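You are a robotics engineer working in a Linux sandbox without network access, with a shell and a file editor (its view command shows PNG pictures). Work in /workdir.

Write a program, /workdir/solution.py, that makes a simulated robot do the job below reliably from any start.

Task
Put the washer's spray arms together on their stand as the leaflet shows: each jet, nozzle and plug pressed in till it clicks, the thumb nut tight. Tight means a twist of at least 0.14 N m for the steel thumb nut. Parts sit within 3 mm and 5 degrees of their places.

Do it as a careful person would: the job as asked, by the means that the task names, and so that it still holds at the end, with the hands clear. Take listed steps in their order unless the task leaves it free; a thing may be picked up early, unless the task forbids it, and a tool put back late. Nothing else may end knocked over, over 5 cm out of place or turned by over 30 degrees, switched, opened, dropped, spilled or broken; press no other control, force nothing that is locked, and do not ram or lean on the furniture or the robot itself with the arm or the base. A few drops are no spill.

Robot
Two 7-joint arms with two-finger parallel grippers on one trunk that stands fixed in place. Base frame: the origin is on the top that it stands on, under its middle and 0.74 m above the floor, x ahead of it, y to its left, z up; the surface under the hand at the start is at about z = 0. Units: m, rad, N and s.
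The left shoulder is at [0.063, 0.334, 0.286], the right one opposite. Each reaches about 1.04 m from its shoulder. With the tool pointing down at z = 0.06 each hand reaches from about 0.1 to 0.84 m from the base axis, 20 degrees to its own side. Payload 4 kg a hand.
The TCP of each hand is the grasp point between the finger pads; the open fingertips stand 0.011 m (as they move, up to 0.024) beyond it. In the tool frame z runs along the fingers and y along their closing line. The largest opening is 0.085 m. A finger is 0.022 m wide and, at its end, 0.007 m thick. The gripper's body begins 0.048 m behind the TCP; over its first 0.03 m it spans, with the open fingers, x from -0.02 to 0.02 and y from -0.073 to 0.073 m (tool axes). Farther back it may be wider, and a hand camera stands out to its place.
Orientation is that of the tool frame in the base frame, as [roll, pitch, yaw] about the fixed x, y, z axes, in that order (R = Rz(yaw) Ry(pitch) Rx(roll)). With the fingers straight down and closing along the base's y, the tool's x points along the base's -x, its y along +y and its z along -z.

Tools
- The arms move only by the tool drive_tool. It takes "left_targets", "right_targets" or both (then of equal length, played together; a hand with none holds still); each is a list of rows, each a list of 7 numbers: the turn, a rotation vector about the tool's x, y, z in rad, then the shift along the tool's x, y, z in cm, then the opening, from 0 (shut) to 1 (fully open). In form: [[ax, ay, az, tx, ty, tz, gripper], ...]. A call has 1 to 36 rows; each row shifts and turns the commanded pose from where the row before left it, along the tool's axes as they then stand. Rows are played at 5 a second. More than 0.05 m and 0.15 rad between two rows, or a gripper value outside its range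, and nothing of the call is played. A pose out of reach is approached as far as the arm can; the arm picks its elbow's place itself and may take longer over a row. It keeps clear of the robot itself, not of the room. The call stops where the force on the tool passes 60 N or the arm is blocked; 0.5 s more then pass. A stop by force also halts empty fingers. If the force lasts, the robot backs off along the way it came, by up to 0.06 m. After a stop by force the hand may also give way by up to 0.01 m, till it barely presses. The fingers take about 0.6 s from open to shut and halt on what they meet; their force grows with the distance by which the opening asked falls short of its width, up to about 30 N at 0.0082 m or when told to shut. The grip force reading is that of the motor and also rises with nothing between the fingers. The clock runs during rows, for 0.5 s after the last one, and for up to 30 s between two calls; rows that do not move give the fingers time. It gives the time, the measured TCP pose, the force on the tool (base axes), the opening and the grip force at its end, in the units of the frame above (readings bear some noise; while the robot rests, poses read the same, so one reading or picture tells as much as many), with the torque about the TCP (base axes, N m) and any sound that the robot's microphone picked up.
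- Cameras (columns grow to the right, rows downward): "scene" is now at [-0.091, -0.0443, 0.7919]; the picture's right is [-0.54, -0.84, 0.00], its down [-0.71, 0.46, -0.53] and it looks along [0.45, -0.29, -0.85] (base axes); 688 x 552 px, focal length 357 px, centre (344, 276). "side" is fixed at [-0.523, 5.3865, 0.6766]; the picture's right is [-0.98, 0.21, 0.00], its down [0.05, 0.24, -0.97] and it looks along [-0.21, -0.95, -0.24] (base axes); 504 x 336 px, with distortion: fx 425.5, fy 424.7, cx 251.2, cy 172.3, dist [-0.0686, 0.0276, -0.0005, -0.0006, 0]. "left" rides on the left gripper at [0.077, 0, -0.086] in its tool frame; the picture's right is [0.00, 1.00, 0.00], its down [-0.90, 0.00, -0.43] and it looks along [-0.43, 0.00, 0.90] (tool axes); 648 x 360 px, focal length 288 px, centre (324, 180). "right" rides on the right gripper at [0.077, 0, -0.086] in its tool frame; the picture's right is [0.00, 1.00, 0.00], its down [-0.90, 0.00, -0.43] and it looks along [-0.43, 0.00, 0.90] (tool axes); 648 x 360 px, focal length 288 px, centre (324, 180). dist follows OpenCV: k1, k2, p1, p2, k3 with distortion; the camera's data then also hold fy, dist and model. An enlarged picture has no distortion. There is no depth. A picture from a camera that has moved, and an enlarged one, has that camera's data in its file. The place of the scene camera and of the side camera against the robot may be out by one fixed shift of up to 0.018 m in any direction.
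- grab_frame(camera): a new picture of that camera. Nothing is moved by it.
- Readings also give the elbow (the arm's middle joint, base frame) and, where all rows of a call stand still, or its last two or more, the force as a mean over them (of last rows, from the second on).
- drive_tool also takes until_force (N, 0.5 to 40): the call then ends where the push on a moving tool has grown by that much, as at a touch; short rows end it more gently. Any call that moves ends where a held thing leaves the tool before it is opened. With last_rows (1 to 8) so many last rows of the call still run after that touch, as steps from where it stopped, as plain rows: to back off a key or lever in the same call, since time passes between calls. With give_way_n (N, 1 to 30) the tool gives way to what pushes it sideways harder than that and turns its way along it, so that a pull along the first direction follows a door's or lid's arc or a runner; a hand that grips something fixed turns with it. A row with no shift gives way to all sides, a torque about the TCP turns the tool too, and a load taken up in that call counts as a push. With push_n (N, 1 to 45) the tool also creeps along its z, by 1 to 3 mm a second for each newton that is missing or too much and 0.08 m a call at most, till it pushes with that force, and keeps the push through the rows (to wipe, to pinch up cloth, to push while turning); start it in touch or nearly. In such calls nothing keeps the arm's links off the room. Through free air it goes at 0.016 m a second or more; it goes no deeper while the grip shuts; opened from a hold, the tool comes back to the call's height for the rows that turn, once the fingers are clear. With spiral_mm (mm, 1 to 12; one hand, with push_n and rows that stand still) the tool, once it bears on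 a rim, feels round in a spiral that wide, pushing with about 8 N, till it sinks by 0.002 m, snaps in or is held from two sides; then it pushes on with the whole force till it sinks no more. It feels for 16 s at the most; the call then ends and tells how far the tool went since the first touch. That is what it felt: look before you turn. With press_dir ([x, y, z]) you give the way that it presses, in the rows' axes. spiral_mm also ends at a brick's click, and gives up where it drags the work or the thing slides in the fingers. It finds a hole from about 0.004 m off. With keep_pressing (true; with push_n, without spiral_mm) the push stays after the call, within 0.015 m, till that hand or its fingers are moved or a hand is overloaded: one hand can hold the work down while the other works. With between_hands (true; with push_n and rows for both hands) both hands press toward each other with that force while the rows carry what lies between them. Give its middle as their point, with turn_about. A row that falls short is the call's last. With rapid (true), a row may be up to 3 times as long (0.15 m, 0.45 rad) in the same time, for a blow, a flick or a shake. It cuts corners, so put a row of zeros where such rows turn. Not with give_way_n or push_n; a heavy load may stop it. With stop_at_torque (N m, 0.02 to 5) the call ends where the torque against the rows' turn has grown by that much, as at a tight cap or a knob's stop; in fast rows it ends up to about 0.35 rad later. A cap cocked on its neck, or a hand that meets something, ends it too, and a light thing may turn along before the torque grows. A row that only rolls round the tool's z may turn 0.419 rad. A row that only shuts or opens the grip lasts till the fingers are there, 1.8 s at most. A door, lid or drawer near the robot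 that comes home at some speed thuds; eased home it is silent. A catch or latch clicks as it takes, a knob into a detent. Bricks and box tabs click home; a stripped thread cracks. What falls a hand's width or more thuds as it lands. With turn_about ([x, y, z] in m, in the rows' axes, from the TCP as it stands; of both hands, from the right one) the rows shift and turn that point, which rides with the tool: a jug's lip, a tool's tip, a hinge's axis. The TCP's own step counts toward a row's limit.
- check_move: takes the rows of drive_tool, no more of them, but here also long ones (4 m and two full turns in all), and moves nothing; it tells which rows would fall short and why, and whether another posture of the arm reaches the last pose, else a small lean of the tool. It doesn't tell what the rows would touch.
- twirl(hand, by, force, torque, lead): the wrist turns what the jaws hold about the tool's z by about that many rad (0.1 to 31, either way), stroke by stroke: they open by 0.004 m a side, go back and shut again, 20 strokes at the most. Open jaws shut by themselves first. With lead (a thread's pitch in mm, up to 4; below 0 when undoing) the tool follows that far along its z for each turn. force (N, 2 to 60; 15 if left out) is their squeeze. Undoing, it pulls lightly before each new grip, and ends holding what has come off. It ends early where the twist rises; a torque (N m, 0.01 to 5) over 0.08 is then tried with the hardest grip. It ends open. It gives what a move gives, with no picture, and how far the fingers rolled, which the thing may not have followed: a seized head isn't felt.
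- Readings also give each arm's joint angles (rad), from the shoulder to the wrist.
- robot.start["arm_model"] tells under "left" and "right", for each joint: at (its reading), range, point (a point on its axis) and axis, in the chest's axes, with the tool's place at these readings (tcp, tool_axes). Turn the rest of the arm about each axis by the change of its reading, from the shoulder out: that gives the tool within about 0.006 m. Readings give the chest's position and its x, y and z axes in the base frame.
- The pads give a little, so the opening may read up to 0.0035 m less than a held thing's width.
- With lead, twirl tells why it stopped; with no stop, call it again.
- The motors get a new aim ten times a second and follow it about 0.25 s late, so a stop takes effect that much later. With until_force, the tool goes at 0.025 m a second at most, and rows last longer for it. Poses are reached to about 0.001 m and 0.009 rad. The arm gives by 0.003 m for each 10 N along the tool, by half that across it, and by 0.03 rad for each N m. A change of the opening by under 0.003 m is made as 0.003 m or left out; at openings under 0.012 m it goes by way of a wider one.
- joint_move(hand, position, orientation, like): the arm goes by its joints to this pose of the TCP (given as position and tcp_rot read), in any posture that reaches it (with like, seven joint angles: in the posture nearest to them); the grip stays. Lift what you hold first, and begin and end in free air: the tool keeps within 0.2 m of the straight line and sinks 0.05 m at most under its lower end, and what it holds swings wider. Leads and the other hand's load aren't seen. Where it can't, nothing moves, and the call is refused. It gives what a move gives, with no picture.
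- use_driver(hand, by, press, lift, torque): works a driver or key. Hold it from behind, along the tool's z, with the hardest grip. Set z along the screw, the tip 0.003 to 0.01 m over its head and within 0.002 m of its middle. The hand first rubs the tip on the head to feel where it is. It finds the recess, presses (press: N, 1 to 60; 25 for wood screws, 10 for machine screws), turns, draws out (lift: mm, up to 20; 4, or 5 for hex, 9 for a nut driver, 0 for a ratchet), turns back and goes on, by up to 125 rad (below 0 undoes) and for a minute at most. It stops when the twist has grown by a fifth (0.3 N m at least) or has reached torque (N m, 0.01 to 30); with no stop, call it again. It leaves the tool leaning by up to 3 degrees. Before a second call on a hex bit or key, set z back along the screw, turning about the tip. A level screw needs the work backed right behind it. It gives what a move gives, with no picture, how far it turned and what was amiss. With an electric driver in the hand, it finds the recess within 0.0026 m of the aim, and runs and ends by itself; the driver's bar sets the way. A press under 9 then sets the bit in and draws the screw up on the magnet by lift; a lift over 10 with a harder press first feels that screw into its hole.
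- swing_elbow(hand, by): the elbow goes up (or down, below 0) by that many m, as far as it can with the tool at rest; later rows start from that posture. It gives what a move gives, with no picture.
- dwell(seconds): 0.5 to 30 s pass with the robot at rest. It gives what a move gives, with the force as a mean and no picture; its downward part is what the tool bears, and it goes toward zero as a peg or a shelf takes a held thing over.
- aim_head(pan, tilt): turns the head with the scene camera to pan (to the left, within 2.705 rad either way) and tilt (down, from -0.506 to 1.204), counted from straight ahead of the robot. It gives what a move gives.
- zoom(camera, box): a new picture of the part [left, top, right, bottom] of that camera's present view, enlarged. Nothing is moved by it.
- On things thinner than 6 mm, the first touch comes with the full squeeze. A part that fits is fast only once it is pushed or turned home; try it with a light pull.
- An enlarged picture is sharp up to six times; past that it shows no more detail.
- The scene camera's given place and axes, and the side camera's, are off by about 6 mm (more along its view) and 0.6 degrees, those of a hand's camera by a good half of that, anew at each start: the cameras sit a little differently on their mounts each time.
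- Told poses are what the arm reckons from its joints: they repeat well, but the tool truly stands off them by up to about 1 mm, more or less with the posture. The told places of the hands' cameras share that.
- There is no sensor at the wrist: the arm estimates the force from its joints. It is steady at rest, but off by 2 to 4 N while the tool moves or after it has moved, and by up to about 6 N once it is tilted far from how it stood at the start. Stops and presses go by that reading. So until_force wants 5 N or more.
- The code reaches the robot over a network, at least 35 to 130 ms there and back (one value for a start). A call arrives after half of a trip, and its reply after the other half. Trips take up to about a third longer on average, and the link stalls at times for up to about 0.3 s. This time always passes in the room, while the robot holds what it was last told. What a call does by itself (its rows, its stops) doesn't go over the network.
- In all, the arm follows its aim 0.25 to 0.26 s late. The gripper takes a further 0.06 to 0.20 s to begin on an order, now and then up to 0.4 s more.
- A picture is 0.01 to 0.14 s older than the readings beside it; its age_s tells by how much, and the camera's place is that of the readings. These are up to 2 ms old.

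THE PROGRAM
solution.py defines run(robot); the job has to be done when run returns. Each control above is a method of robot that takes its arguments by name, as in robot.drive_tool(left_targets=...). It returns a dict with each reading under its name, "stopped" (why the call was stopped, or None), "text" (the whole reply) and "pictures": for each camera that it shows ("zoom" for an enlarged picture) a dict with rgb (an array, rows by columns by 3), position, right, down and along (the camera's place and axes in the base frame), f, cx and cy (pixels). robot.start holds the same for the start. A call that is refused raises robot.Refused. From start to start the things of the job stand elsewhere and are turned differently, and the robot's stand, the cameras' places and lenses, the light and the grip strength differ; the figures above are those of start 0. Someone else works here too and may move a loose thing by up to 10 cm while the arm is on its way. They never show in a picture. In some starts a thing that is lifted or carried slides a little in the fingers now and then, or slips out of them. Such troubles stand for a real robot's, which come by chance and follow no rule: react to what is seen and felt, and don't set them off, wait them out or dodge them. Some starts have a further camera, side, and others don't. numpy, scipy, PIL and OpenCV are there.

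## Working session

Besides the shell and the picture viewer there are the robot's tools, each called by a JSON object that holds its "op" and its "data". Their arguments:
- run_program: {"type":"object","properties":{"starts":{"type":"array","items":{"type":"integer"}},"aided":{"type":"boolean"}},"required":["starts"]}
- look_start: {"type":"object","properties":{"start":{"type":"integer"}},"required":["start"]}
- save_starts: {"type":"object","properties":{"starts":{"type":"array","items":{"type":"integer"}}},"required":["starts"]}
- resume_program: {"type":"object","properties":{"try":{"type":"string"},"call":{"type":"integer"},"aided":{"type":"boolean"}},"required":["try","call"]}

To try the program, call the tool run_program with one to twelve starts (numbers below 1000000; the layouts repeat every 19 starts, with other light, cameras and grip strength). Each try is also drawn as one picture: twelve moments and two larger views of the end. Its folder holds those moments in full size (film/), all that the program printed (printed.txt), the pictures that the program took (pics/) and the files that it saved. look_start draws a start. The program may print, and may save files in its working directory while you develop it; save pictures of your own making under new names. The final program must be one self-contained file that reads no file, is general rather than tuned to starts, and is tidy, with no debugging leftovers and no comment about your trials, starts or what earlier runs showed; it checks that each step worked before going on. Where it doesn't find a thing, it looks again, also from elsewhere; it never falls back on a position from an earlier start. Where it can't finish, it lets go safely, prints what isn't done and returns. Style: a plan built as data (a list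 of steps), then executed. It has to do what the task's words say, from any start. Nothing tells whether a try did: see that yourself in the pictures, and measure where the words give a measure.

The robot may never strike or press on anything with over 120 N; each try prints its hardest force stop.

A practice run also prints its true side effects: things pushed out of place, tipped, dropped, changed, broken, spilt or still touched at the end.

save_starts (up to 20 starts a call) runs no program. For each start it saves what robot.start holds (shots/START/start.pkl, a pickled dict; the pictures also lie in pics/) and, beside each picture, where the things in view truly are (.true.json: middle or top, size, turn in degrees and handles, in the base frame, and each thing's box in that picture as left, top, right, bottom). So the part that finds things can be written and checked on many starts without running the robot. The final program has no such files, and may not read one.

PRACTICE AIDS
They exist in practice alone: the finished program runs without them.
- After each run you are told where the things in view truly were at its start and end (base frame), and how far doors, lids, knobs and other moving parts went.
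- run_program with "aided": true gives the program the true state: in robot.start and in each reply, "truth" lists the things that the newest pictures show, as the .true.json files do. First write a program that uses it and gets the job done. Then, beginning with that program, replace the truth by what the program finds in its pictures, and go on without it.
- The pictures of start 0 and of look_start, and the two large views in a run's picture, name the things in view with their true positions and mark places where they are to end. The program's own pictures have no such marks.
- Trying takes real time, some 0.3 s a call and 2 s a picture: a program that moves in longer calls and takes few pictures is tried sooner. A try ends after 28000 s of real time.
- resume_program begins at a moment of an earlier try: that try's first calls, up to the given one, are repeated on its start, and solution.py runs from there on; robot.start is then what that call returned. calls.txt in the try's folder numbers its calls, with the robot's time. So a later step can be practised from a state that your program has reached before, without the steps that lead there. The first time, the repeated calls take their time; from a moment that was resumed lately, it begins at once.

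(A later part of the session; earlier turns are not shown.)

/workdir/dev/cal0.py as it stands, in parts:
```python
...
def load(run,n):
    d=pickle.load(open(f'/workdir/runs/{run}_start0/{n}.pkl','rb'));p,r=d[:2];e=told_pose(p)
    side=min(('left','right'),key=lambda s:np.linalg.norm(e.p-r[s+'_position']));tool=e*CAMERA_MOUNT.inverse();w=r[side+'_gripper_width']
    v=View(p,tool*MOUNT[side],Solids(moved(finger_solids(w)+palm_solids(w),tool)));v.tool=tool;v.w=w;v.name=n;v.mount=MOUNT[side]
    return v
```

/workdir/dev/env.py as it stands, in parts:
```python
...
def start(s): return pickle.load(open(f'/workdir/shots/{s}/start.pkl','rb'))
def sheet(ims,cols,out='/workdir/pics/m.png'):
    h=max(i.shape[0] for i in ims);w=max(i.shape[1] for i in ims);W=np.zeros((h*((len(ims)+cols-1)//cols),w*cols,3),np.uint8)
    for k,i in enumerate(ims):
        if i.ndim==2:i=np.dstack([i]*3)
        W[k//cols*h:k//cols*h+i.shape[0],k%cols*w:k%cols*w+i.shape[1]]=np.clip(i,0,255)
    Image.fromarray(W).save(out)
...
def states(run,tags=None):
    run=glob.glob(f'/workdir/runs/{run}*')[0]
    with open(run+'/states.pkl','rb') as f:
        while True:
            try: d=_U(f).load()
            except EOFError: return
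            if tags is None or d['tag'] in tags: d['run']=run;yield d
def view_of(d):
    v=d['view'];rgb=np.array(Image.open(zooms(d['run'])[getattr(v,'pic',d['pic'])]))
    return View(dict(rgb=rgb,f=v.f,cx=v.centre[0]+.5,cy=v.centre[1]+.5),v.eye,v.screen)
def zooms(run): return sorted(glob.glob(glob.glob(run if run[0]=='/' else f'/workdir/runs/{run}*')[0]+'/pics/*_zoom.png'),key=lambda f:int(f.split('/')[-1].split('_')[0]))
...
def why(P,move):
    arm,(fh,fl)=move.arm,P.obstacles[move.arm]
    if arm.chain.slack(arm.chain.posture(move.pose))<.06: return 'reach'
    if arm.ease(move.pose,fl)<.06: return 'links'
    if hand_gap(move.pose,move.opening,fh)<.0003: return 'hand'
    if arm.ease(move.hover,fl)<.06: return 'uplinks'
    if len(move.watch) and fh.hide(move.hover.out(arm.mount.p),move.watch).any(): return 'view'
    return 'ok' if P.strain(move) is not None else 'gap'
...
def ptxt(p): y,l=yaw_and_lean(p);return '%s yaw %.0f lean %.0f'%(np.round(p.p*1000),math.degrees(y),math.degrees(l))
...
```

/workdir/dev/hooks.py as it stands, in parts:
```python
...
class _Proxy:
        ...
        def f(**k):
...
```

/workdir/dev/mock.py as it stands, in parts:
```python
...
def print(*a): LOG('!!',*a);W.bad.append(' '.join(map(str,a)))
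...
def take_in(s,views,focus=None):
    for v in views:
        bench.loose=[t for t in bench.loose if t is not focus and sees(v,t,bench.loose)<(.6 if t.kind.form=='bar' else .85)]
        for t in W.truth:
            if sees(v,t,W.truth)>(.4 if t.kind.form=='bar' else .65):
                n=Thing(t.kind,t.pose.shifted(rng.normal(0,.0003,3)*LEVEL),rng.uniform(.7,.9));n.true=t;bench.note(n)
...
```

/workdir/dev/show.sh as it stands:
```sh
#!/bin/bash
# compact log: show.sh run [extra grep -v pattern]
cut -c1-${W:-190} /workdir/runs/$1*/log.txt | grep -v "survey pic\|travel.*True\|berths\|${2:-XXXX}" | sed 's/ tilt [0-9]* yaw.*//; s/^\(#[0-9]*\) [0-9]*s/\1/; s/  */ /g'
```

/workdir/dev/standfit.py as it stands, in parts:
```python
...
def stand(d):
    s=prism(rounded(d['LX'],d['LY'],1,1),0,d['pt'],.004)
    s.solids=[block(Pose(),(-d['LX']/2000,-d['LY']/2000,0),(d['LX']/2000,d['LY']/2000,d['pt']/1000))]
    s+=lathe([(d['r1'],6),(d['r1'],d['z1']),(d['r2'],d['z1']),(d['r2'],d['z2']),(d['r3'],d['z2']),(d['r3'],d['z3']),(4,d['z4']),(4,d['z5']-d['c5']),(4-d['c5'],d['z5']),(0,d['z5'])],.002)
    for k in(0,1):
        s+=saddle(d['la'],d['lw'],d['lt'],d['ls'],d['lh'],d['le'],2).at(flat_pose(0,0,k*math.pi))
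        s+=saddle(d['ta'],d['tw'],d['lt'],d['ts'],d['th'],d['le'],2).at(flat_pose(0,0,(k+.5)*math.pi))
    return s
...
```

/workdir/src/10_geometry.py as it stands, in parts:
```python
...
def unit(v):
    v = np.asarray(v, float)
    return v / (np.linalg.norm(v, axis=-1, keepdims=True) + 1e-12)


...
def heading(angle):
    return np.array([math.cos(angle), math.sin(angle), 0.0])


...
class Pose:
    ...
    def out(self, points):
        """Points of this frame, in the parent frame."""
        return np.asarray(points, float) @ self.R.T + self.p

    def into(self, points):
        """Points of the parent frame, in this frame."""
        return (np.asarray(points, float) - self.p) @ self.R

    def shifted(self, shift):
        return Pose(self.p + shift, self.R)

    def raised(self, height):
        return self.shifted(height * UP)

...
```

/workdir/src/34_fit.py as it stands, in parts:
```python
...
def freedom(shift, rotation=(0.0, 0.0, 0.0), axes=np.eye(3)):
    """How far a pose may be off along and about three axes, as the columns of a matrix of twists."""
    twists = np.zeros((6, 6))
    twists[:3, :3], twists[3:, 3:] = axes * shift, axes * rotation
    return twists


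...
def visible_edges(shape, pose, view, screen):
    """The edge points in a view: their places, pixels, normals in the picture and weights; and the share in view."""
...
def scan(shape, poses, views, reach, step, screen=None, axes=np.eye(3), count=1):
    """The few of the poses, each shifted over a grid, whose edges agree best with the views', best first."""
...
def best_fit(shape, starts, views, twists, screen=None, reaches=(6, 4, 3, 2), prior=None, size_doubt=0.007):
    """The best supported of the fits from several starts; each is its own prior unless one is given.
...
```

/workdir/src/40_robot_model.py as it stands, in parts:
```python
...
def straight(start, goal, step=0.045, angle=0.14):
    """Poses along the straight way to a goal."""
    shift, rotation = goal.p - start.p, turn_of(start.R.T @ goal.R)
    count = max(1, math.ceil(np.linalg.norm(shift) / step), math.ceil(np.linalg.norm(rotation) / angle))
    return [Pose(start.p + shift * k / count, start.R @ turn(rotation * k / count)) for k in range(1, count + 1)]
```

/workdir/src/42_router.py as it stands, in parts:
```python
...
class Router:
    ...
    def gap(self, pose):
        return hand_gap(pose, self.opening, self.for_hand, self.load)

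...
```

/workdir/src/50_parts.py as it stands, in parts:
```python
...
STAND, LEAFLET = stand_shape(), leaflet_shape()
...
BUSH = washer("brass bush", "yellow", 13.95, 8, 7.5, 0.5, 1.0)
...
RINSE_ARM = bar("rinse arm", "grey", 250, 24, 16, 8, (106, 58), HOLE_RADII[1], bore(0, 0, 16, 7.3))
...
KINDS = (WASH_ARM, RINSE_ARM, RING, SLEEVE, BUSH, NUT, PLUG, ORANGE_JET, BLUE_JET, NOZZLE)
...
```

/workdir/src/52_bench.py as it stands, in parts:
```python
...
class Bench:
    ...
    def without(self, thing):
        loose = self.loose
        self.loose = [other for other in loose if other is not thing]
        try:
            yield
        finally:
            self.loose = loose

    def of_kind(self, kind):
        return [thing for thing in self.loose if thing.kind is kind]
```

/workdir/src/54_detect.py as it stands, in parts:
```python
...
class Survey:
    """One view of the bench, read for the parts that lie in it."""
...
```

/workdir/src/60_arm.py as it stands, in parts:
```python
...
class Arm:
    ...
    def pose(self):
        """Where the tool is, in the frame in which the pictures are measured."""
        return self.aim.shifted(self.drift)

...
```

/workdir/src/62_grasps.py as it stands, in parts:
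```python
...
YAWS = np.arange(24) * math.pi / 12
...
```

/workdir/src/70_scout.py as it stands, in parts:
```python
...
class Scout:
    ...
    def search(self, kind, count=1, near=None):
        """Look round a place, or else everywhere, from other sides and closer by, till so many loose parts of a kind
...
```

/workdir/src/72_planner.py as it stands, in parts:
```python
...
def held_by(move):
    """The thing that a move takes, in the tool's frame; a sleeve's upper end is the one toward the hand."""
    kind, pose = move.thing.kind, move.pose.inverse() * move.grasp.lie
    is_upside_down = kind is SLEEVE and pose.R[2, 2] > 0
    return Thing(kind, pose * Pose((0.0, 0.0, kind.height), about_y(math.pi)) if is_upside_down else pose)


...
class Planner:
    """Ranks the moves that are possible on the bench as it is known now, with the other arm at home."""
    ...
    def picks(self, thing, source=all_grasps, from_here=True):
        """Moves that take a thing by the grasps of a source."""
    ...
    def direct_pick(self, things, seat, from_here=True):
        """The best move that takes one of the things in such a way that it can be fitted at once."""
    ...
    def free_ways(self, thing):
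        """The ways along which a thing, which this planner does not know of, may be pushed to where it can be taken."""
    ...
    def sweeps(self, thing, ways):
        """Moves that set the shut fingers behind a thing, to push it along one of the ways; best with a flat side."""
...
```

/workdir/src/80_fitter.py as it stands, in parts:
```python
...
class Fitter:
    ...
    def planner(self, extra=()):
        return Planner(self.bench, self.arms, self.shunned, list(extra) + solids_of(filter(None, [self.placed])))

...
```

```bash
cd /workdir && cat > dev/stats.py <<'E'
import sys,glob,re,collections
rows=collections.defaultdict(list)
for pat in sys.argv[1:]:
  for run in sorted(glob.glob('/workdir/runs/%s*'%pat)):
    cur=None
    for l in open(run+'/log.txt'):
        m=re.search(r'STEP fit the (.*?) \((.*?)\)',l)
        if m:
            x=[abs(int(v)) for v in m[2].split(',')];cur=dict(run=run.split('/')[-1],sounds=0,fails=[],felt=[],hold=[],n=l.split()[0]);rows[(m[1],max(x[:2]))].append(cur);continue
        if 'STEP' in l: cur=None
        if cur is None: continue
        if ' sound ' in l: cur['sounds']+=1
        if ' felt ' in l: cur['felt'].append(float(l.split()[-1]))
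        if 'hold pic' in l: cur['hold'].append(float(re.search(r'sup (\S+)',l)[1]))
        if '!!' in l and 'held thing left' not in l: cur['fails'].append(re.sub(r'.*: |.*!! ','',l.strip()).replace('the '+'',''))
for k,v in rows.items():
    bad=[r for r in v if [f for f in r['fails'] if 'slipped' not in f]]
    felt=sorted(f for r in v for f in r['felt']);hold=sorted(f for r in v for f in r['hold'])
    print(k,len(v),'sounds',dict(collections.Counter(r['sounds'] for r in v)),'felt',felt[:3],felt[-2:],'hold',hold[:4],'slips',sum('slipped' in f for r in v for f in r['fails']))
    if k[1]!=106:
      for r in bad: print('     ',r['run'],r['n'],[f[-28:] for f in r['fails'][:4]])
E
python3 dev/stats.py 038 041
```

```text
('bearing ring', 0) 18 sounds {0: 18} felt [] [] hold [0.78, 0.81, 0.82, 0.83] slips 0
      038_start4 #68 [' no way to take bearing ring', ' no way to take bearing ring', ' no way to take bearing ring', ' no way to take bearing ring']
('wash arm', 0) 17 sounds {0: 17} felt [] [] hold [0.56, 0.57, 0.57, 0.57] slips 1
('blue jet', 55) 34 sounds {1: 31, 3: 2, 2: 1} felt [-2.3, -1.9, -1.8] [0.8, 1.3] hold [0.35, 0.38, 0.52, 0.55] slips 2
      038_start5 #172 ['ue jet could not be lined up']
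      038_start6 #135 ['t does not show in its place']
      041_start14 #97 ['t does not show in its place']
      041_start3 #158 ['blue jet does not go in']
      041_start6 #138 ['t does not show in its place']
('blue jet', 90) 33 sounds {1: 30, 5: 1, 0: 1, 2: 1} felt [-2.3, -2.1, -2.0] [0.2, 1.1] hold [0.53, 0.56, 0.57, 0.58] slips 2
      038_start1 #323 ['blue jet does not go in']
      038_start3 #226 ['e is no way to take blue jet', 'e is no way to take blue jet', 'e is no way to take blue jet', 'e is no way to take blue jet']
      041_start7 #304 ['rs did not close on blue jet']
('orange jet', 122) 32 sounds {1: 29, 2: 1, 4: 1, 0: 1} felt [-3.0, -1.7, -1.7] [0.6, 0.7] hold [0.32, 0.36, 0.38, 0.38] slips 3
      041_start9 #381 ['t does not show in its place', 't does not show in its place', 't does not show in its place']
      041_start9 #514 ['is no way to take orange jet', 'is no way to take orange jet', 'is no way to take orange jet', 'is no way to take orange jet']
('black end plug', 154) 30 sounds {1: 29, 2: 1} felt [-4.0, -3.2, -2.7] [-0.1, 0.3] hold [0.51, 0.56, 0.58, 0.59] slips 0
      041_start12 #559 ['lack end plug does not go in']
      041_start14 #541 ['o way to take black end plug', 'o way to take black end plug']
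('spacer sleeve', 0) 15 sounds {0: 15} felt [] [] hold [0.69, 0.7, 0.71, 0.72] slips 0
('rinse arm', 0) 15 sounds {0: 15} felt [] [] hold [0.24, 0.26, 0.62, 0.62] slips 3
      038_start5 #664 ['se arm could not be lined up', 'se arm could not be lined up', 'arm has slipped from fingers', 'se arm could not be lined up']
      041_start5 #738 ['arm has slipped from fingers', 'm does not show in its place', 'm does not show in its place', 'm does not show in its place']
('red nozzle', 58) 27 sounds {1: 26, 2: 1} felt [-2.0, -1.1, -1.0] [1.0, 1.0] hold [0.49, 0.51, 0.54, 0.56] slips 2
      038_start2 #691 ['red nozzle does not go in']
      038_start5 #809 ['nozzle could not be lined up']
      041_start6 #691 [' did not close on red nozzle', ' did not close on red nozzle']
      041_start7 #759 ['red nozzle does not go in', 'o way to lay down red nozzle', 'o way to lay down red nozzle', 'o way to lay down red nozzle']
('red nozzle', 106) 26 sounds {1: 13, 2: 4, 0: 3, 5: 1, 3: 3, 6: 1, 8: 1} felt [-17.5, -13.8, -6.9] [0.4, 0.8] hold [0.56, 0.58, 0.58, 0.58] slips 8
('brass bush', 0) 7 sounds {0: 7} felt [] [] hold [0.73, 0.74, 0.74, 0.75] slips 1
      041_start12 #999 ['ush has slipped from fingers', 'is no way to take brass bush', 'is no way to take brass bush', 'is no way to take brass bush']
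('thumb nut', 0) 6 sounds {0: 6} felt [] [] hold [0.47, 0.5, 0.53, 0.54] slips 2
      038_start6 #982 ['t does not show in its place', 't does not show in its place', 't does not show in its place', 'no thumb nut is to be seen']
```

```bash
cd /workdir && ls runs/041_start5; cat > /tmp/t.py <<'E'
exec(open('/workdir/dev/env.py').read())
for d in states('041_start5',('step','survey')):
    if d['tag']=='step': st=d
    if d['tag']=='survey' and d['pic']==111: break
f=st['fitter'];b=f.bench;seat=st['seat'];print(seat.kind.name)
for t in b.loose: print(t.kind.name,ptxt(t.pose),t.pose.yaw)
v=view_of(d);Survey(v,b).take_in(KINDS,b.of_kind(RINSE_ARM)[0])
t=b.of_kind(RINSE_ARM)[0];print(t.pose.p,np.degrees(t.pose.yaw))
P=f.planner();m=P.direct_pick([t],seat);print(ptxt(m.pose),m.cost)
arm=m.arm;arm.aim=m.pose;arm.drift=np.zeros(3);arm.held=held_by(m);arm.opening=.024;b.loose.remove(t)
router=arm.router();start=arm.pose.raised(.002);way=.03*unit(m.hover.p-m.pose.p)
def gaps(out):
    poses = straight(start, out, 0.006) + straight(out, out.shifted(2 * way), 0.006)
    return np.round([1000*router.gap(p) for p in poses],1)
print(gaps(start))
for L in (.015,.03):
  for a in YAWS[::2]:
    g=gaps(start.shifted(L*heading(a)))
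    if g.min()>-1: print(L,np.degrees(a),g)
E
python3 /tmp/t.py; grep -A3 "^#74[5-9] " runs/041_start5/log.txt | head -0; python3 - <<'E'
import glob
print(glob.glob('/workdir/runs/041_start5/*'))
E
```

```text
calls.txt
film
film.png
leaflet.png
log.txt
pics
printed.txt
solution.py
states.pkl
rinse arm
brass bush [ 502. -529.    0.] yaw -180 lean 180 5.572026908009548e-07
red nozzle [ 474. -442.    7.] yaw -84 lean -90 -1.5024534664181919
red nozzle [  41. -430.    7.] yaw -156 lean -90 0.3547123260324291
rinse arm [ 432. -309.    0.] yaw -168 lean 180 0.20084246281231882
thumb nut [ 134. -141.   -0.] yaw -180 lean -180 6.68949621685892e-08
red nozzle [ 219. -208.    7.] yaw -135 lean -90 0.7759892872263063
red nozzle [ 231. -304.    7.] yaw -169 lean -90 -2.8592878874045646
[ 0.431 -0.308  0.   ] -168.55016923414792
[ 436. -307.   34.] yaw 11 lean -11 1.5232381122392653
[ 1.2  2.3  3.9 -2.1 -8.1 -6.1 -5.9 -7.9 -5.6 -4.1 -2.4]
0.015 270.0 [ 1.9  1.9  1.9  7.9  3.9 -0.6 -0.6 -0.6 -0.6 -0.6 -0.6  4.1  7.5]
0.03 239.99999999999997 [ 1.9  1.9  1.9  1.9  1.9  1.9  7.9  7.   5.8  5.8  5.8  5.8  5.8  5.8  7.1 11.6]
0.03 270.0 [ 1.9  1.9  1.9  1.9  1.9  7.9 13.5 12.9 12.9 12.9 12.9 12.9 12.9 13.5 16.3]
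0.03 300.0 [ 1.9  1.9  1.9  1.9  1.9  1.9  3.9  7.  10.  12.  12.  12.  12.  12.  12.7 15.7]
['/workdir/runs/041_start5/log.txt', '/workdir/runs/041_start5/film', '/workdir/runs/041_start5/leaflet.png', '/workdir/runs/041_start5/calls.txt', '/workdir/runs/041_start5/solution.py', '/workdir/runs/041_start5/printed.txt', '/workdir/runs/041_start5/pics', '/workdir/runs/041_start5/film.png', '/workdir/runs/041_start5/states.pkl']
```

```bash
cd /workdir && cat > dev/slips.py <<'E'
import sys,glob,re
for pat in sys.argv[1:]:
  for run in sorted(glob.glob('/workdir/runs/%s*'%pat)):
    try: L=open(run+'/log.txt').read().split('\n')
    except: continue
    g=None;ng=0;out=[]
    for i,l in enumerate(L):
        if ' gripped ' in l: g=l.split();ng+=1
        if 'held thing left' in l and '!!' in l:
            w=l.split();nxt=next((x for x in L[i:i+12] if 'search' in x),'')
            out.append('%s(%d) +%dc +%ds %s'%(g[4] if g[3]!='black' else 'plug',ng,int(w[0][1:])-int(g[0][1:]),int(w[1][:-1])-int(g[1][:-1]),'J' if 'joint_move' in L[i-1] else 'D'))
    print(run.split('/')[-1],ng,'|',' ; '.join(out))
E
python3 dev/slips.py 038 041; grep -h -B3 -A12 "wash arm has slipped" runs/041_start7/log.txt | cut -c1-170;  grep -h -B3 -A12 "rinse arm has slipped" runs/041_start12/log.txt | cut -c1-170
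```

```text
038_start1 32 | nut(31) +1c +2s J
038_start2 30 | jet(1) +2c +4s J ; jet(12) +2c +5s J ; nozzle(25) +19c +32s D
038_start3 6 | 
038_start4 2 | 
038_start5 30 | arm(21) +1c +2s J
038_start6 26 | jet(10) +3c +7s J ; nozzle(20) +2c +9s J
041_start10 30 | 
041_start11 27 | jet(12) +1c +7s J
041_start12 28 | arm(19) +2c +3s J ; nozzle(25) +1c +1s J ; bush(28) +2c +5s J
041_start14 31 | nozzle(23) +2c +5s J ; nozzle(25) +2c +5s J
041_start17 29 | 
041_start3 28 | nut(28) +16c +19s D
041_start4 34 | nozzle(30) +2c +7s J ; nozzle(31) +44c +67s D ; nozzle(34) +28c +38s J
041_start5 20 | jet(10) +1c +3s J ; arm(20) +8c +19s J
041_start6 26 | nozzle(18) +61c +73s D ; nozzle(21) +33c +35s J ; nozzle(24) +2c +6s J
041_start7 23 | arm(8) +2c +4s J
041_start8 29 | jet(6) +2c +3s J ; jet(9) +2c +3s J
041_start9 13 | jet(5) +2c +11s J
#168 430s  gripped wash arm -0.40 cost 0.93 w 35.9
#170 434s >> joint_move {'hand': 'left', 'position': [0.32639542698874074, -0.1160329489602901, 0.164511206122446], 'like': [1.1306266629435282, 0.8901419723123029, 0.0, 
#170 434s !! fit the wash arm: the left arm was stopped: stopped (left hand): the held thing left the tool; the commanded pose is now the measured one
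#171 435s !! the wash arm has slipped from the fingers
#171 435s  search wash arm 1 [ 0.4 -0.   0.1]
#172 438s  travel left True [348.5  51.5 256.6] yaw -45 lean 15 0.1s
#174 438s   survey pic 31 3.9s loose 17 boards 2 
#174 438s   survey pic 31 4.2s loose 17 boards 2 
#176 458s  travel left True [137.4 609.3 390. ] yaw 74 lean 0 0.3s
#179 466s  travel right True [441.6  73.7 117.5] yaw 107 lean -23 0.2s
#181 466s   survey pic 32 2.6s loose 17 boards 2 ['m0.70 [2.5 0.2 0.3] ']
#184 475s  feel short 0.7 F [0.9 0.3 2.1] w 47.6
#186 477s  gripped wash arm -0.40 cost 0.93 w 35.9
#188 480s  travel right True [325.8 -82.3 164.7] yaw 90 lean -23 0.3s
#190 480s   hold pic 33 sup 0.63 seen 0.68 size -0.3 moved [ 0.9 -0.1  0.2] [ 0.3 -0.2 -0.1] 
#190 480s   seat pic 33 sup 0.43 seen 0.33 size 0.2 shift [-1.6  0.1 -0.1] yaw -0.04
#704 1179s  gripped rinse arm -0.40 cost 1.01 w 24.2
#706 1182s >> joint_move {'hand': 'right', 'position': [0.33238404583063025, -0.10091835431301509, 0.16693254492465842], 'like': [0.5270288042132115, 0.5236265271941479, 
#706 1182s !! fit the rinse arm: the right arm was stopped: stopped (right hand): the held thing left the tool; the commanded pose is now the measured one
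#707 1183s !! the rinse arm has slipped from the fingers
#707 1183s  search rinse arm 1 [ 0.2 -0.6  0.1]
#708 1190s  travel right True [ 148.5 -551.5  256.6] yaw 45 lean 15 0.2s
#710 1190s   survey pic 84 3.6s loose 7 boards 3 
#710 1190s   survey pic 84 3.1s loose 7 boards 3 
#712 1207s  travel right True [ 191.  -565.9  118.4] yaw 15 lean -23 0.1s
#714 1207s   survey pic 85 2.5s loose 7 boards 3 ['m0.79 [ 0.5  0.2 -0.1] ']
#717 1218s  feel short 0.6 F [-0.1 -2.   3.3] w 35.9
#719 1220s  gripped rinse arm -0.40 cost 0.93 w 24.2
#721 1225s  travel right True [ 331.6 -101.6  166. ] yaw -0 lean -23 0.3s
#723 1225s   hold pic 86 sup 0.85 seen 0.77 size 0.2 moved [ 0.  -0.   0.4] [ 0.  -0.1  0. ] 
#723 1225s   seat pic 86 sup 0.77 seen 0.18 size 0.3 shift [-0.4  1.3 -0.2] yaw 0.16
#728 1231s  feel short 0.9 F [-1.8 -0.7  3. ] w 24.2
```

```bash
cd /workdir && cat > /tmp/t.py <<'E'
exec(open('/workdir/dev/env.py').read())
for d in states('041_start12',('step','survey')):
    if d['tag']=='step' and d['seat'].kind is BUSH: st=d
    if d['tag']=='survey': last=d
f=st['fitter'];b=f.bench;seat=st['seat'];b.loose=last['bench'].loose
print('stand',b.stand.p,'leaflet',b.leaflet.p,b.leaflet.yaw)
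for t in b.loose: print(t.kind.name,b.stand.into(t.pose.p),t.merit)
t=b.of_kind(BUSH)[0];P=f.planner()
print(Counter(why(P,m) for m in P.picks(t)))
print(Counter(why(P,m) for m in P.picks(t,tight_grasps)))
with b.without(t):
    O=Planner(b,f.arms,[],[]);ways=list(O.free_ways(t))
print(ways)
print(Counter(why(P,m) for m in P.sweeps(t,ways)))
E
python3 /tmp/t.py; cat > /tmp/v.py <<'E'
exec(open('/workdir/dev/env.py').read())
z=zooms('041_start12');i=[d['pic'] for d in states('041_start12',('survey',)) if d['n']>1014][:2];print(i)
sheet([np.array(Image.open(z[k]))[...,:3] for k in (i[0]-1,i[0])]+[np.array(Image.open('/workdir/runs/041_start12/film/11_2312s.png'))[...,:3]],2)
E
python3 /tmp/v.py
```

```text
stand [ 0.324 -0.102  0.   ] leaflet [ 0.155 -0.067  0.   ] -0.07250378294137805
thumb nut [-0.172 -0.283 -0.   ] 0.7211157608054287
brass bush [ 0.135 -0.13  -0.   ] 0.6578570766089951
Counter({'reach': 600, 'hand': 560, 'links': 280})
Counter({'hand': 4314, 'reach': 2608, 'links': 854})
[array([-0.065, -0.037,  0.   ]), array([-0.03 , -0.052,  0.   ])]
Counter({'hand': 2798, 'reach': 2266, 'links': 1272})
[117, 117]
```

View /workdir/pics/m.png

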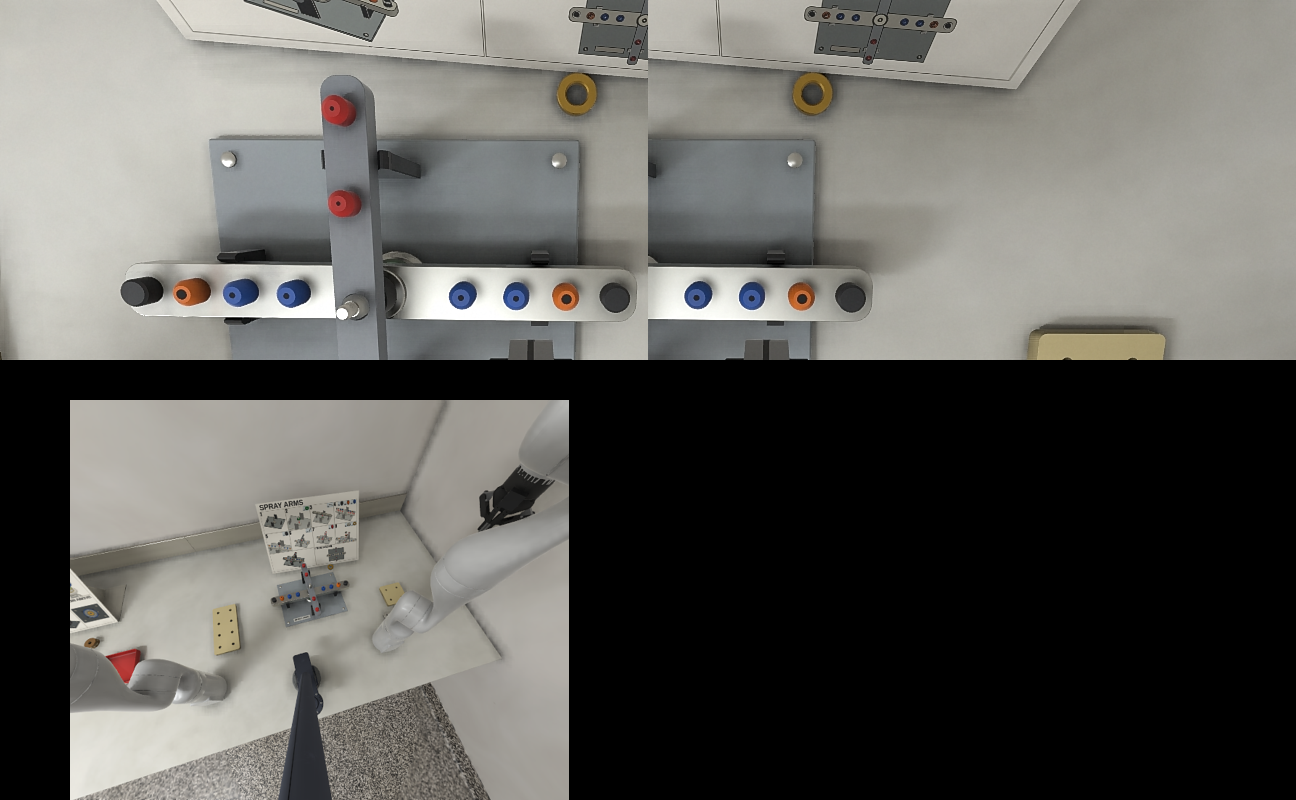

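```bash
cd /workdir && cat > /tmp/t.py <<'E'
exec(open('/workdir/dev/env.py').read())
for s in range(1,19):
    run='038_start%d'%s if s<7 else '039_start%d'%s
    views=[];b=None
    for d in states(run,('survey','surveyed')):
        if d['tag']=='surveyed': b=d['scout'].bench;break
        views.append(d)
    T=[t for f in glob.glob(f'/workdir/shots/{s}/pics/*.true.json') for t in (lambda j: j if isinstance(j,list) else j.get('things',[]))(json.load(open(f))) if t['name']=='leaflet']
    L=b.stand*b.leaflet
    # both boxes of an outlook are dumped with the number of the second picture
    V=[view_of(d) for d in views]
    V=[v for v in V if visible_edges(LEAFLET,L,v,None)[-1]>.15]
    t0=time.time()
    r=best_fit(LEAFLET,scan(LEAFLET,[L],V,(.012,.012,0),.003,count=2),V,freedom((.005,.005,.0003),(.001,.002,.015))) if V else None
    mid=lambda P:P.out((.0749+.0,0,0))[:2]*1000
    tr=np.array(T[0]['centre'][:2])*1000 if T else np.zeros(2)
    print(s,len(V),'scene',np.round(mid(L)-tr,1),'yaw %.2f'%math.degrees(L.yaw),'| hand',r and np.round(mid(r.pose)-tr,1),r and 'yaw %.2f sup %.2f seen %.2f'%(math.degrees(r.pose.yaw),r.support,r.seen),T and T[0].get('yaw',T[0].get('turn')),'%.1fs'%(time.time()-t0))
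E
python3 /tmp/t.py; python3 -c "
import json,glob
j=json.load(open(glob.glob('/workdir/shots/12/pics/*scene.true.json')[0]));print([t for t in (j if isinstance(j,list) else j['things']) if 'leaf' in t['name']])"
```

```text
1 2 scene [-19.6   2. ] yaw 0.70 | hand [-21.4   1.7] yaw 0.21 sup 0.84 seen 0.22 -90.0 0.1s
2 1 scene [ 660.4 -132.5] yaw -1.43 | hand [ 656.4 -136.2] yaw -1.14 sup 0.99 seen 0.16 [] 0.0s
3 1 scene [ 627.4 -247.7] yaw -4.33 | hand [ 624.9 -248.5] yaw -5.02 sup 0.85 seen 0.40 [] 0.0s
4 2 scene [520.7   1.8] yaw -7.02 | hand [520.8   2.3] yaw -7.00 sup 0.74 seen 0.29 [] 0.1s
5 2 scene [ 657.1 -150.7] yaw 0.61 | hand [ 654.7 -150.9] yaw 0.17 sup 0.92 seen 0.17 [] 0.0s
6 2 scene [ 646.5 -458.5] yaw -2.35 | hand [ 645.7 -458.9] yaw -2.75 sup 0.83 seen 0.22 [] 0.1s
7 2 scene [ 595.6 -102.3] yaw 1.21 | hand [ 593.1 -102.6] yaw 1.01 sup 0.72 seen 0.43 [] 0.1s
8 1 scene [664.8  13.1] yaw -1.27 | hand [662.4  13.4] yaw -0.54 sup 0.99 seen 0.20 [] 0.0s
9 1 scene [661.5 159.9] yaw 0.61 | hand [662.5 161.3] yaw 0.98 sup 0.99 seen 0.17 [] 0.0s
10 3 scene [ 578.9 -115.5] yaw 4.76 | hand [ 576.7 -115.6] yaw 4.00 sup 0.82 seen 0.51 [] 0.1s
11 5 scene [649.5  17.8] yaw -0.30 | hand [648.8  17.6] yaw 0.58 sup 0.76 seen 0.27 [] 0.1s
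12 2 scene [ 554.1 -174.6] yaw -4.21 | hand [ 553.4 -172.7] yaw -4.31 sup 0.70 seen 0.63 [] 0.1s
13 1 scene [ 646.5 -259.1] yaw -2.36 | hand [ 646.4 -258.3] yaw -2.97 sup 0.84 seen 0.31 [] 0.0s
14 2 scene [ 630.9 -357.8] yaw -7.27 | hand [ 633.3 -348.1] yaw -7.63 sup 0.59 seen 0.41 [] 0.1s
15 1 scene [652.5 -30.3] yaw -0.87 | hand [651.  -31.1] yaw -0.92 sup 0.99 seen 0.20 [] 0.0s
16 1 scene [ 657.2 -150.8] yaw -0.35 | hand [ 654.8 -149.6] yaw -0.12 sup 0.99 seen 0.17 [] 0.0s
17 1 scene [ 618.3 -378.1] yaw -4.63 | hand [ 616.5 -378.5] yaw -4.95 sup 0.85 seen 0.42 [] 0.0s
18 1 scene [657.2 -50.4] yaw 0.26 | hand [657.9 -49.7] yaw 0.02 sup 0.98 seen 0.19 [] 0.0s
[]
```

```bash
cd /workdir && for s in 3 10 14; do echo == $s; cut -c1-250 runs/041_start$s/log.txt | sed -n '/STEP fit the thumb/,$p' | grep -v "travel\|survey pic\|seat pic" | sed 's/^\(#[0-9]*\) [0-9]*s/\1/; s/  */ /g; s/{.*}//'; done; W=200 dev/show.sh 041_start6 "check" | awk -F'[# ]' '$2>690 && $2<735'; grep "survey pic" runs/041_start6/log.txt | awk -F'[# ]' '$2>690 && $2<745' | cut -c1-200
```

```text
== 3
#1062 STEP fit the thumb nut (0, 0, 104) real 2287 cpu 306
#1071 feel short 0.5 F [-0.5 0. 1.7] w 42.0
#1073 gripped thumb nut 0.00 cost 0.07 w 29.1
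#1077 hold pic 127 sup 0.66 seen 0.92 size -0.0 moved [ 0.2 -0.1 0.1] [ 0.5 -0. -0. ] 
#1082 >> drive_tool  ["stopped in row 9 (right hand): the force on the tool changed by as much as was asked; the commanded pose now lies on the row's line, as far along as the tool got"]
#1082 feel short 8.9 F [1.8 0.8 1.1] w 29.1
#1085 >> drive_tool  ["stopped in row 7 (right hand): the force on the tool changed by as much as was asked; the commanded pose now lies on the row's line, as far along as the tool got"]
#1085 feel short 11.2 F [0.9 1.8 3.6] w 28.8
#1088 >> drive_tool  ["stopped in row 7 (right hand): the force on the tool changed by as much as was asked; the commanded pose now lies on the row's line, as far along as the tool got"]
#1088 feel short 12.1 F [1. 1.4 2.3] w 28.8
#1088 lowered height None
#1089 >> drive_tool  ['stopped in row 1 (right hand): the held thing left the tool; the commanded pose is now the measured one']
#1089 !! fit the thumb nut: the right arm was stopped: stopped in row 1 (right hand): the held thing left the tool; the commanded pose is now the measured one
#1090 !! the thumb nut has slipped from the fingers
#1094 seated pic 128 sup 0.64 seen 1.00 size -0.4 height 7.8 tilt 1.0 
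#1096 >> twirl  ['fingers rolled: 15.184', 'strokes: 6']
#1096 twirl [ 373.9 -250. 130.2] [ 1.2 0.9 1.6 2.2 -0.9 1.2 -3.1] [0.1829, -0.024, 0.547] None
#1098 >> twirl  ['fingers rolled: 15.708', 'strokes: 6']
#1098 twirl [ 374. -250.3 130.4] [ 1.2 0.9 1.6 2.2 -0.9 1.2 -3.1] [0.1809, -0.025, 0.5501] None
#1100 >> twirl  ['fingers rolled: 6.528', 'strokes: 5', 'stopped: the twist at the wrist rose to the torque asked for']
#1100 twirl [ 373.9 -250.3 130. ] [ 0.9 0.4 0.9 2.2 -0.5 0.7 -1.1] [0.168, -0.2032, 0.672] the twist at the wrist rose to the torque asked for
#1102 >> twirl  ['fingers rolled: 0.017', 'strokes: 2', 'stopped: the twist at the wrist rose to the torque asked for']
#1102 twirl [ 374.3 -250.9 132.4] [ 0.9 0.4 0.9 2.2 -0.4 0.8 -1.1] [0.167, -0.2021, 0.6721] the twist at the wrist rose to the torque asked for
#1104 seated pic 129 sup 0.61 seen 1.00 size -0.2 height 0.0 tilt 0.8 
#1104 STEP take the hands away real 2470 cpu 309
#1105 !! The spray arms are put together.
#1105 END real 2474 cpu 309
== 10
#1056 STEP fit the thumb nut (0, 0, 104) real 2656 cpu 380
#1064 feel short 0.4 F [-0.5 0.4 1.1] w 42.0
#1066 gripped thumb nut 0.00 cost 0.00 w 29.6
#1069 hold pic 130 sup 0.59 seen 0.97 size -0.2 moved [ 0.3 0. -0.2] [-0.1 0.2 0. ] 
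#1072 hold pic 131 sup 0.61 seen 0.98 size -0.1 moved [ 0.1 -0. -0.1] [ 0.1 -0. -0. ] 
#1077 >> drive_tool  ["stopped in row 10 (left hand): the force on the tool changed by as much as was asked; the commanded pose now lies on the row's line, as far along as the tool got"]
#1077 feel short 7.8 F [-1.1 1.5 0.5] w 29.6
#1077 lowered height 7.8
#1083 seated pic 132 sup 0.63 seen 1.00 size -1.3 height 7.2 tilt 0.6 
#1085 >> twirl  ['fingers rolled: 17.977', 'strokes: 6']
#1085 twirl [324. -99.8 128.3] [ 0.5 0.9 -1. 1.5 0.8 1.2 2.7] [0.3543, 0.1898, 0.553] None
#1087 >> twirl  ['fingers rolled: 15.882', 'strokes: 6']
#1087 twirl [323.6 -99.3 129.9] [ 0.5 0.9 -1.1 1.6 0.8 1.2 2.8] [0.355, 0.1922, 0.552] None
#1089 >> twirl  ['fingers rolled: 3.822', 'strokes: 4', 'stopped: the twist at the wrist rose to the torque asked for']
#1089 twirl [ 324.1 -100. 130.2] [ 0.9 0.7 -0.3 1.5 0.2 1. 0.1] [0.2329, 0.1388, 0.619] the twist at the wrist rose to the torque asked for
#1091 >> twirl  ['fingers rolled: 0.0', 'strokes: 2', 'stopped: the twist at the wrist rose to the torque asked for']
#1091 twirl [323.9 -99.6 131.6] [ 0.9 0.7 -0.3 1.6 0.2 1. 0.1] [0.2299, 0.1411, 0.6211] the twist at the wrist rose to the torque asked for
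#1093 seated pic 133 sup 0.61 seen 1.00 size -1.0 height -0.0 tilt 1.9 
#1093 STEP take the hands away real 2794 cpu 383
#1095 !! The spray arms are put together.
#1095 END real 2798 cpu 383
== 14
#1202 STEP fit the thumb nut (0, 0, 104) real 3223 cpu 566
#1202 berths 75 7.5s
#1209 feel short 0.7 F [-0.9 1.8 -1.1] w 41.6
#1211 gripped thumb nut -0.27 cost 0.27 w 29.3
#1215 feel short 0.1 F [-0.9 1.1 -1.2] w 29.3
#1217 laid down [ 90. -280. 8.]
#1224 feel short 0.6 F [-1. 1.8 -0.9] w 40.5
#1226 gripped thumb nut 0.00 cost 0.18 w 29.3
#1229 hold pic 157 sup 0.64 seen 0.94 size -0.0 moved [-0.4 0.1 -0.3] [-0.2 0.2 0. ] 
#1234 >> drive_tool  ["stopped in row 9 (right hand): the force on the tool changed by as much as was asked; the commanded pose now lies on the row's line, as far along as the tool got"]
#1234 feel short 7.9 F [-1. 1.7 -0.7] w 29.3
#1234 lowered height 7.9
#1240 seated pic 158 sup 0.62 seen 1.00 size -0.3 height 7.3 tilt 0.7 
#1242 >> twirl  ['fingers rolled: 16.232', 'strokes: 6']
#1242 twirl [ 373.9 -349.6 129.3] [ 0.9 0.8 1.6 2.2 -0.9 1.1 -3.1] [0.2489, -0.0979, 0.5819] None
#1244 >> twirl  ['fingers rolled: 12.741', 'strokes: 5']
#1244 twirl [ 374.2 -349.4 130.6] [ 0.9 1. 1.8 2.2 -1. 1.4 -3.1] [0.2879, -0.0519, 0.5053] None
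#1246 >> twirl  ['fingers rolled: 8.308', 'strokes: 5', 'stopped: the twist at the wrist rose to the torque asked for']
#1246 twirl [ 373.3 -349.9 129.7] [ 0.9 0.6 1.3 2.2 -0.7 0.9 -1.7] [0.216, -0.1641, 0.6398] the twist at the wrist rose to the torque asked for
#1248 >> twirl  ['fingers rolled: 0.017', 'strokes: 2', 'stopped: the twist at the wrist rose to the torque asked for']
#1248 twirl [ 375. -348.9 132.5] [ 0.9 0.6 1.3 2.2 -0.7 0.9 -1.7] [0.2161, -0.162, 0.6379] the twist at the wrist rose to the torque asked for
#1250 seated pic 159 sup 0.64 seen 1.00 size -0.6 height -0.3 tilt 0.8 
#1250 STEP take the hands away real 3466 cpu 580
#1252 !! The spray arms are put together.
#1252 END real 3472 cpu 580
#691 seat pic 89 sup 0.72 seen 0.27 size 0.8 shift [-0.5 0.3 -0.5] yaw 0.07
#691 seated pic 89 sup 0.72 seen 0.64 size 0.7 height -0.0 tilt 0.6 
#691 STEP fit the red nozzle (58, 0, 96) real 1619 cpu 217
#700 feel short 0.9 F [ 3.2 -3.2 5.1] w 26.0
#703 !! fit the red nozzle: the fingers did not close on the red nozzle
#707 search red nozzle 4 [ 0.4 -0.7 0. ]
#724 feel short 0.7 F [ 4. -1.4 5.2] w 26.0
#727 !! fit the red nozzle: the fingers did not close on the red nozzle
#731 search red nozzle 3 [ 0.3 -0.6 0. ]
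#696 1054s   survey pic 90 1.0s loose 6 boards 2 ['m0.88 [ 6.9 -4.4 -0.5] ']
#707 1064s   survey pic 91 0.7s loose 5 boards 2 []
#710 1067s   survey pic 93 2.0s loose 5 boards 2 
#710 1067s   survey pic 93 3.0s loose 5 boards 2 
#713 1075s   survey pic 95 1.5s loose 5 boards 2 
#713 1075s   survey pic 95 2.3s loose 5 boards 2 
#716 1092s   survey pic 97 1.8s loose 5 boards 2 
#716 1092s   survey pic 97 0.5s loose 5 boards 2 
#720 1110s   survey pic 98 2.4s loose 5 boards 2 ['m0.83 [ 0.3  0.2 -0. ] ']
#731 1122s   survey pic 99 1.2s loose 4 boards 2 []
#734 1126s   survey pic 101 1.6s loose 5 boards 2 
#734 1126s   survey pic 101 3.0s loose 5 boards 2 
#741 1151s   survey pic 102 1.0s loose 5 boards 2 ['m0.88 [ 0.8 -0.   0.4] ']
```

```bash
cd /workdir && cut -c1-200 runs/038_start6/log.txt | sed -n '/STEP fit the thumb/,$p' | grep "feel\|lowered\|seated\|hold" | head; grep "^#69[0-9]\|^#70[0-9]\|^#71[6-9]\|^#72[0-9]" runs/041_start6/log.txt | cut -c1-150 | grep travel; cat > /tmp/v.py <<'E'
exec(open('/workdir/dev/env.py').read())
z=zooms('041_start6')
sheet([np.array(Image.open(z[k]))[...,:3] for k in (90,91,98,99,92,102)],2)
E
python3 /tmp/v.py
```

```text
#990 1443s  feel short 0.8 F [0.8 0.3 1.7] w 41.2
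#996 1448s   hold pic 124 sup 0.47 seen 1.00 size 1.4 moved [-1.3 -0.1  1.6] [ 0.8 -1.3  0. ] 
#1001 1453s  feel short 11.7 F [ 0.2 -0.3  1.6] w 29.1
#1004 1457s  feel short 10.8 F [0.4 0.1 0.3] w 29.1
#1004 1457s  lowered height 10.8
#1010 1460s   seated pic 125 sup 0.17 seen 1.00 size 0.4 height 10.0 tilt 0.4 
#1013 1462s   seated pic 126 sup 0.19 seen 1.00 size 0.2 height 9.8 tilt 0.8 
#1016 1463s   seated pic 127 sup 0.20 seen 1.00 size 0.3 height 9.7 tilt 0.4 
#694 1054s  travel right True [ 335.9 -704.8   59.9] yaw 60 lean 52 0.3s
#708 1067s  travel right True [ 300.  -772.9  256.6] yaw 90 lean 15 0.1s
#718 1110s  travel right True [ 339.4 -653.4   59.9] yaw 89 lean 52 0.2s
```

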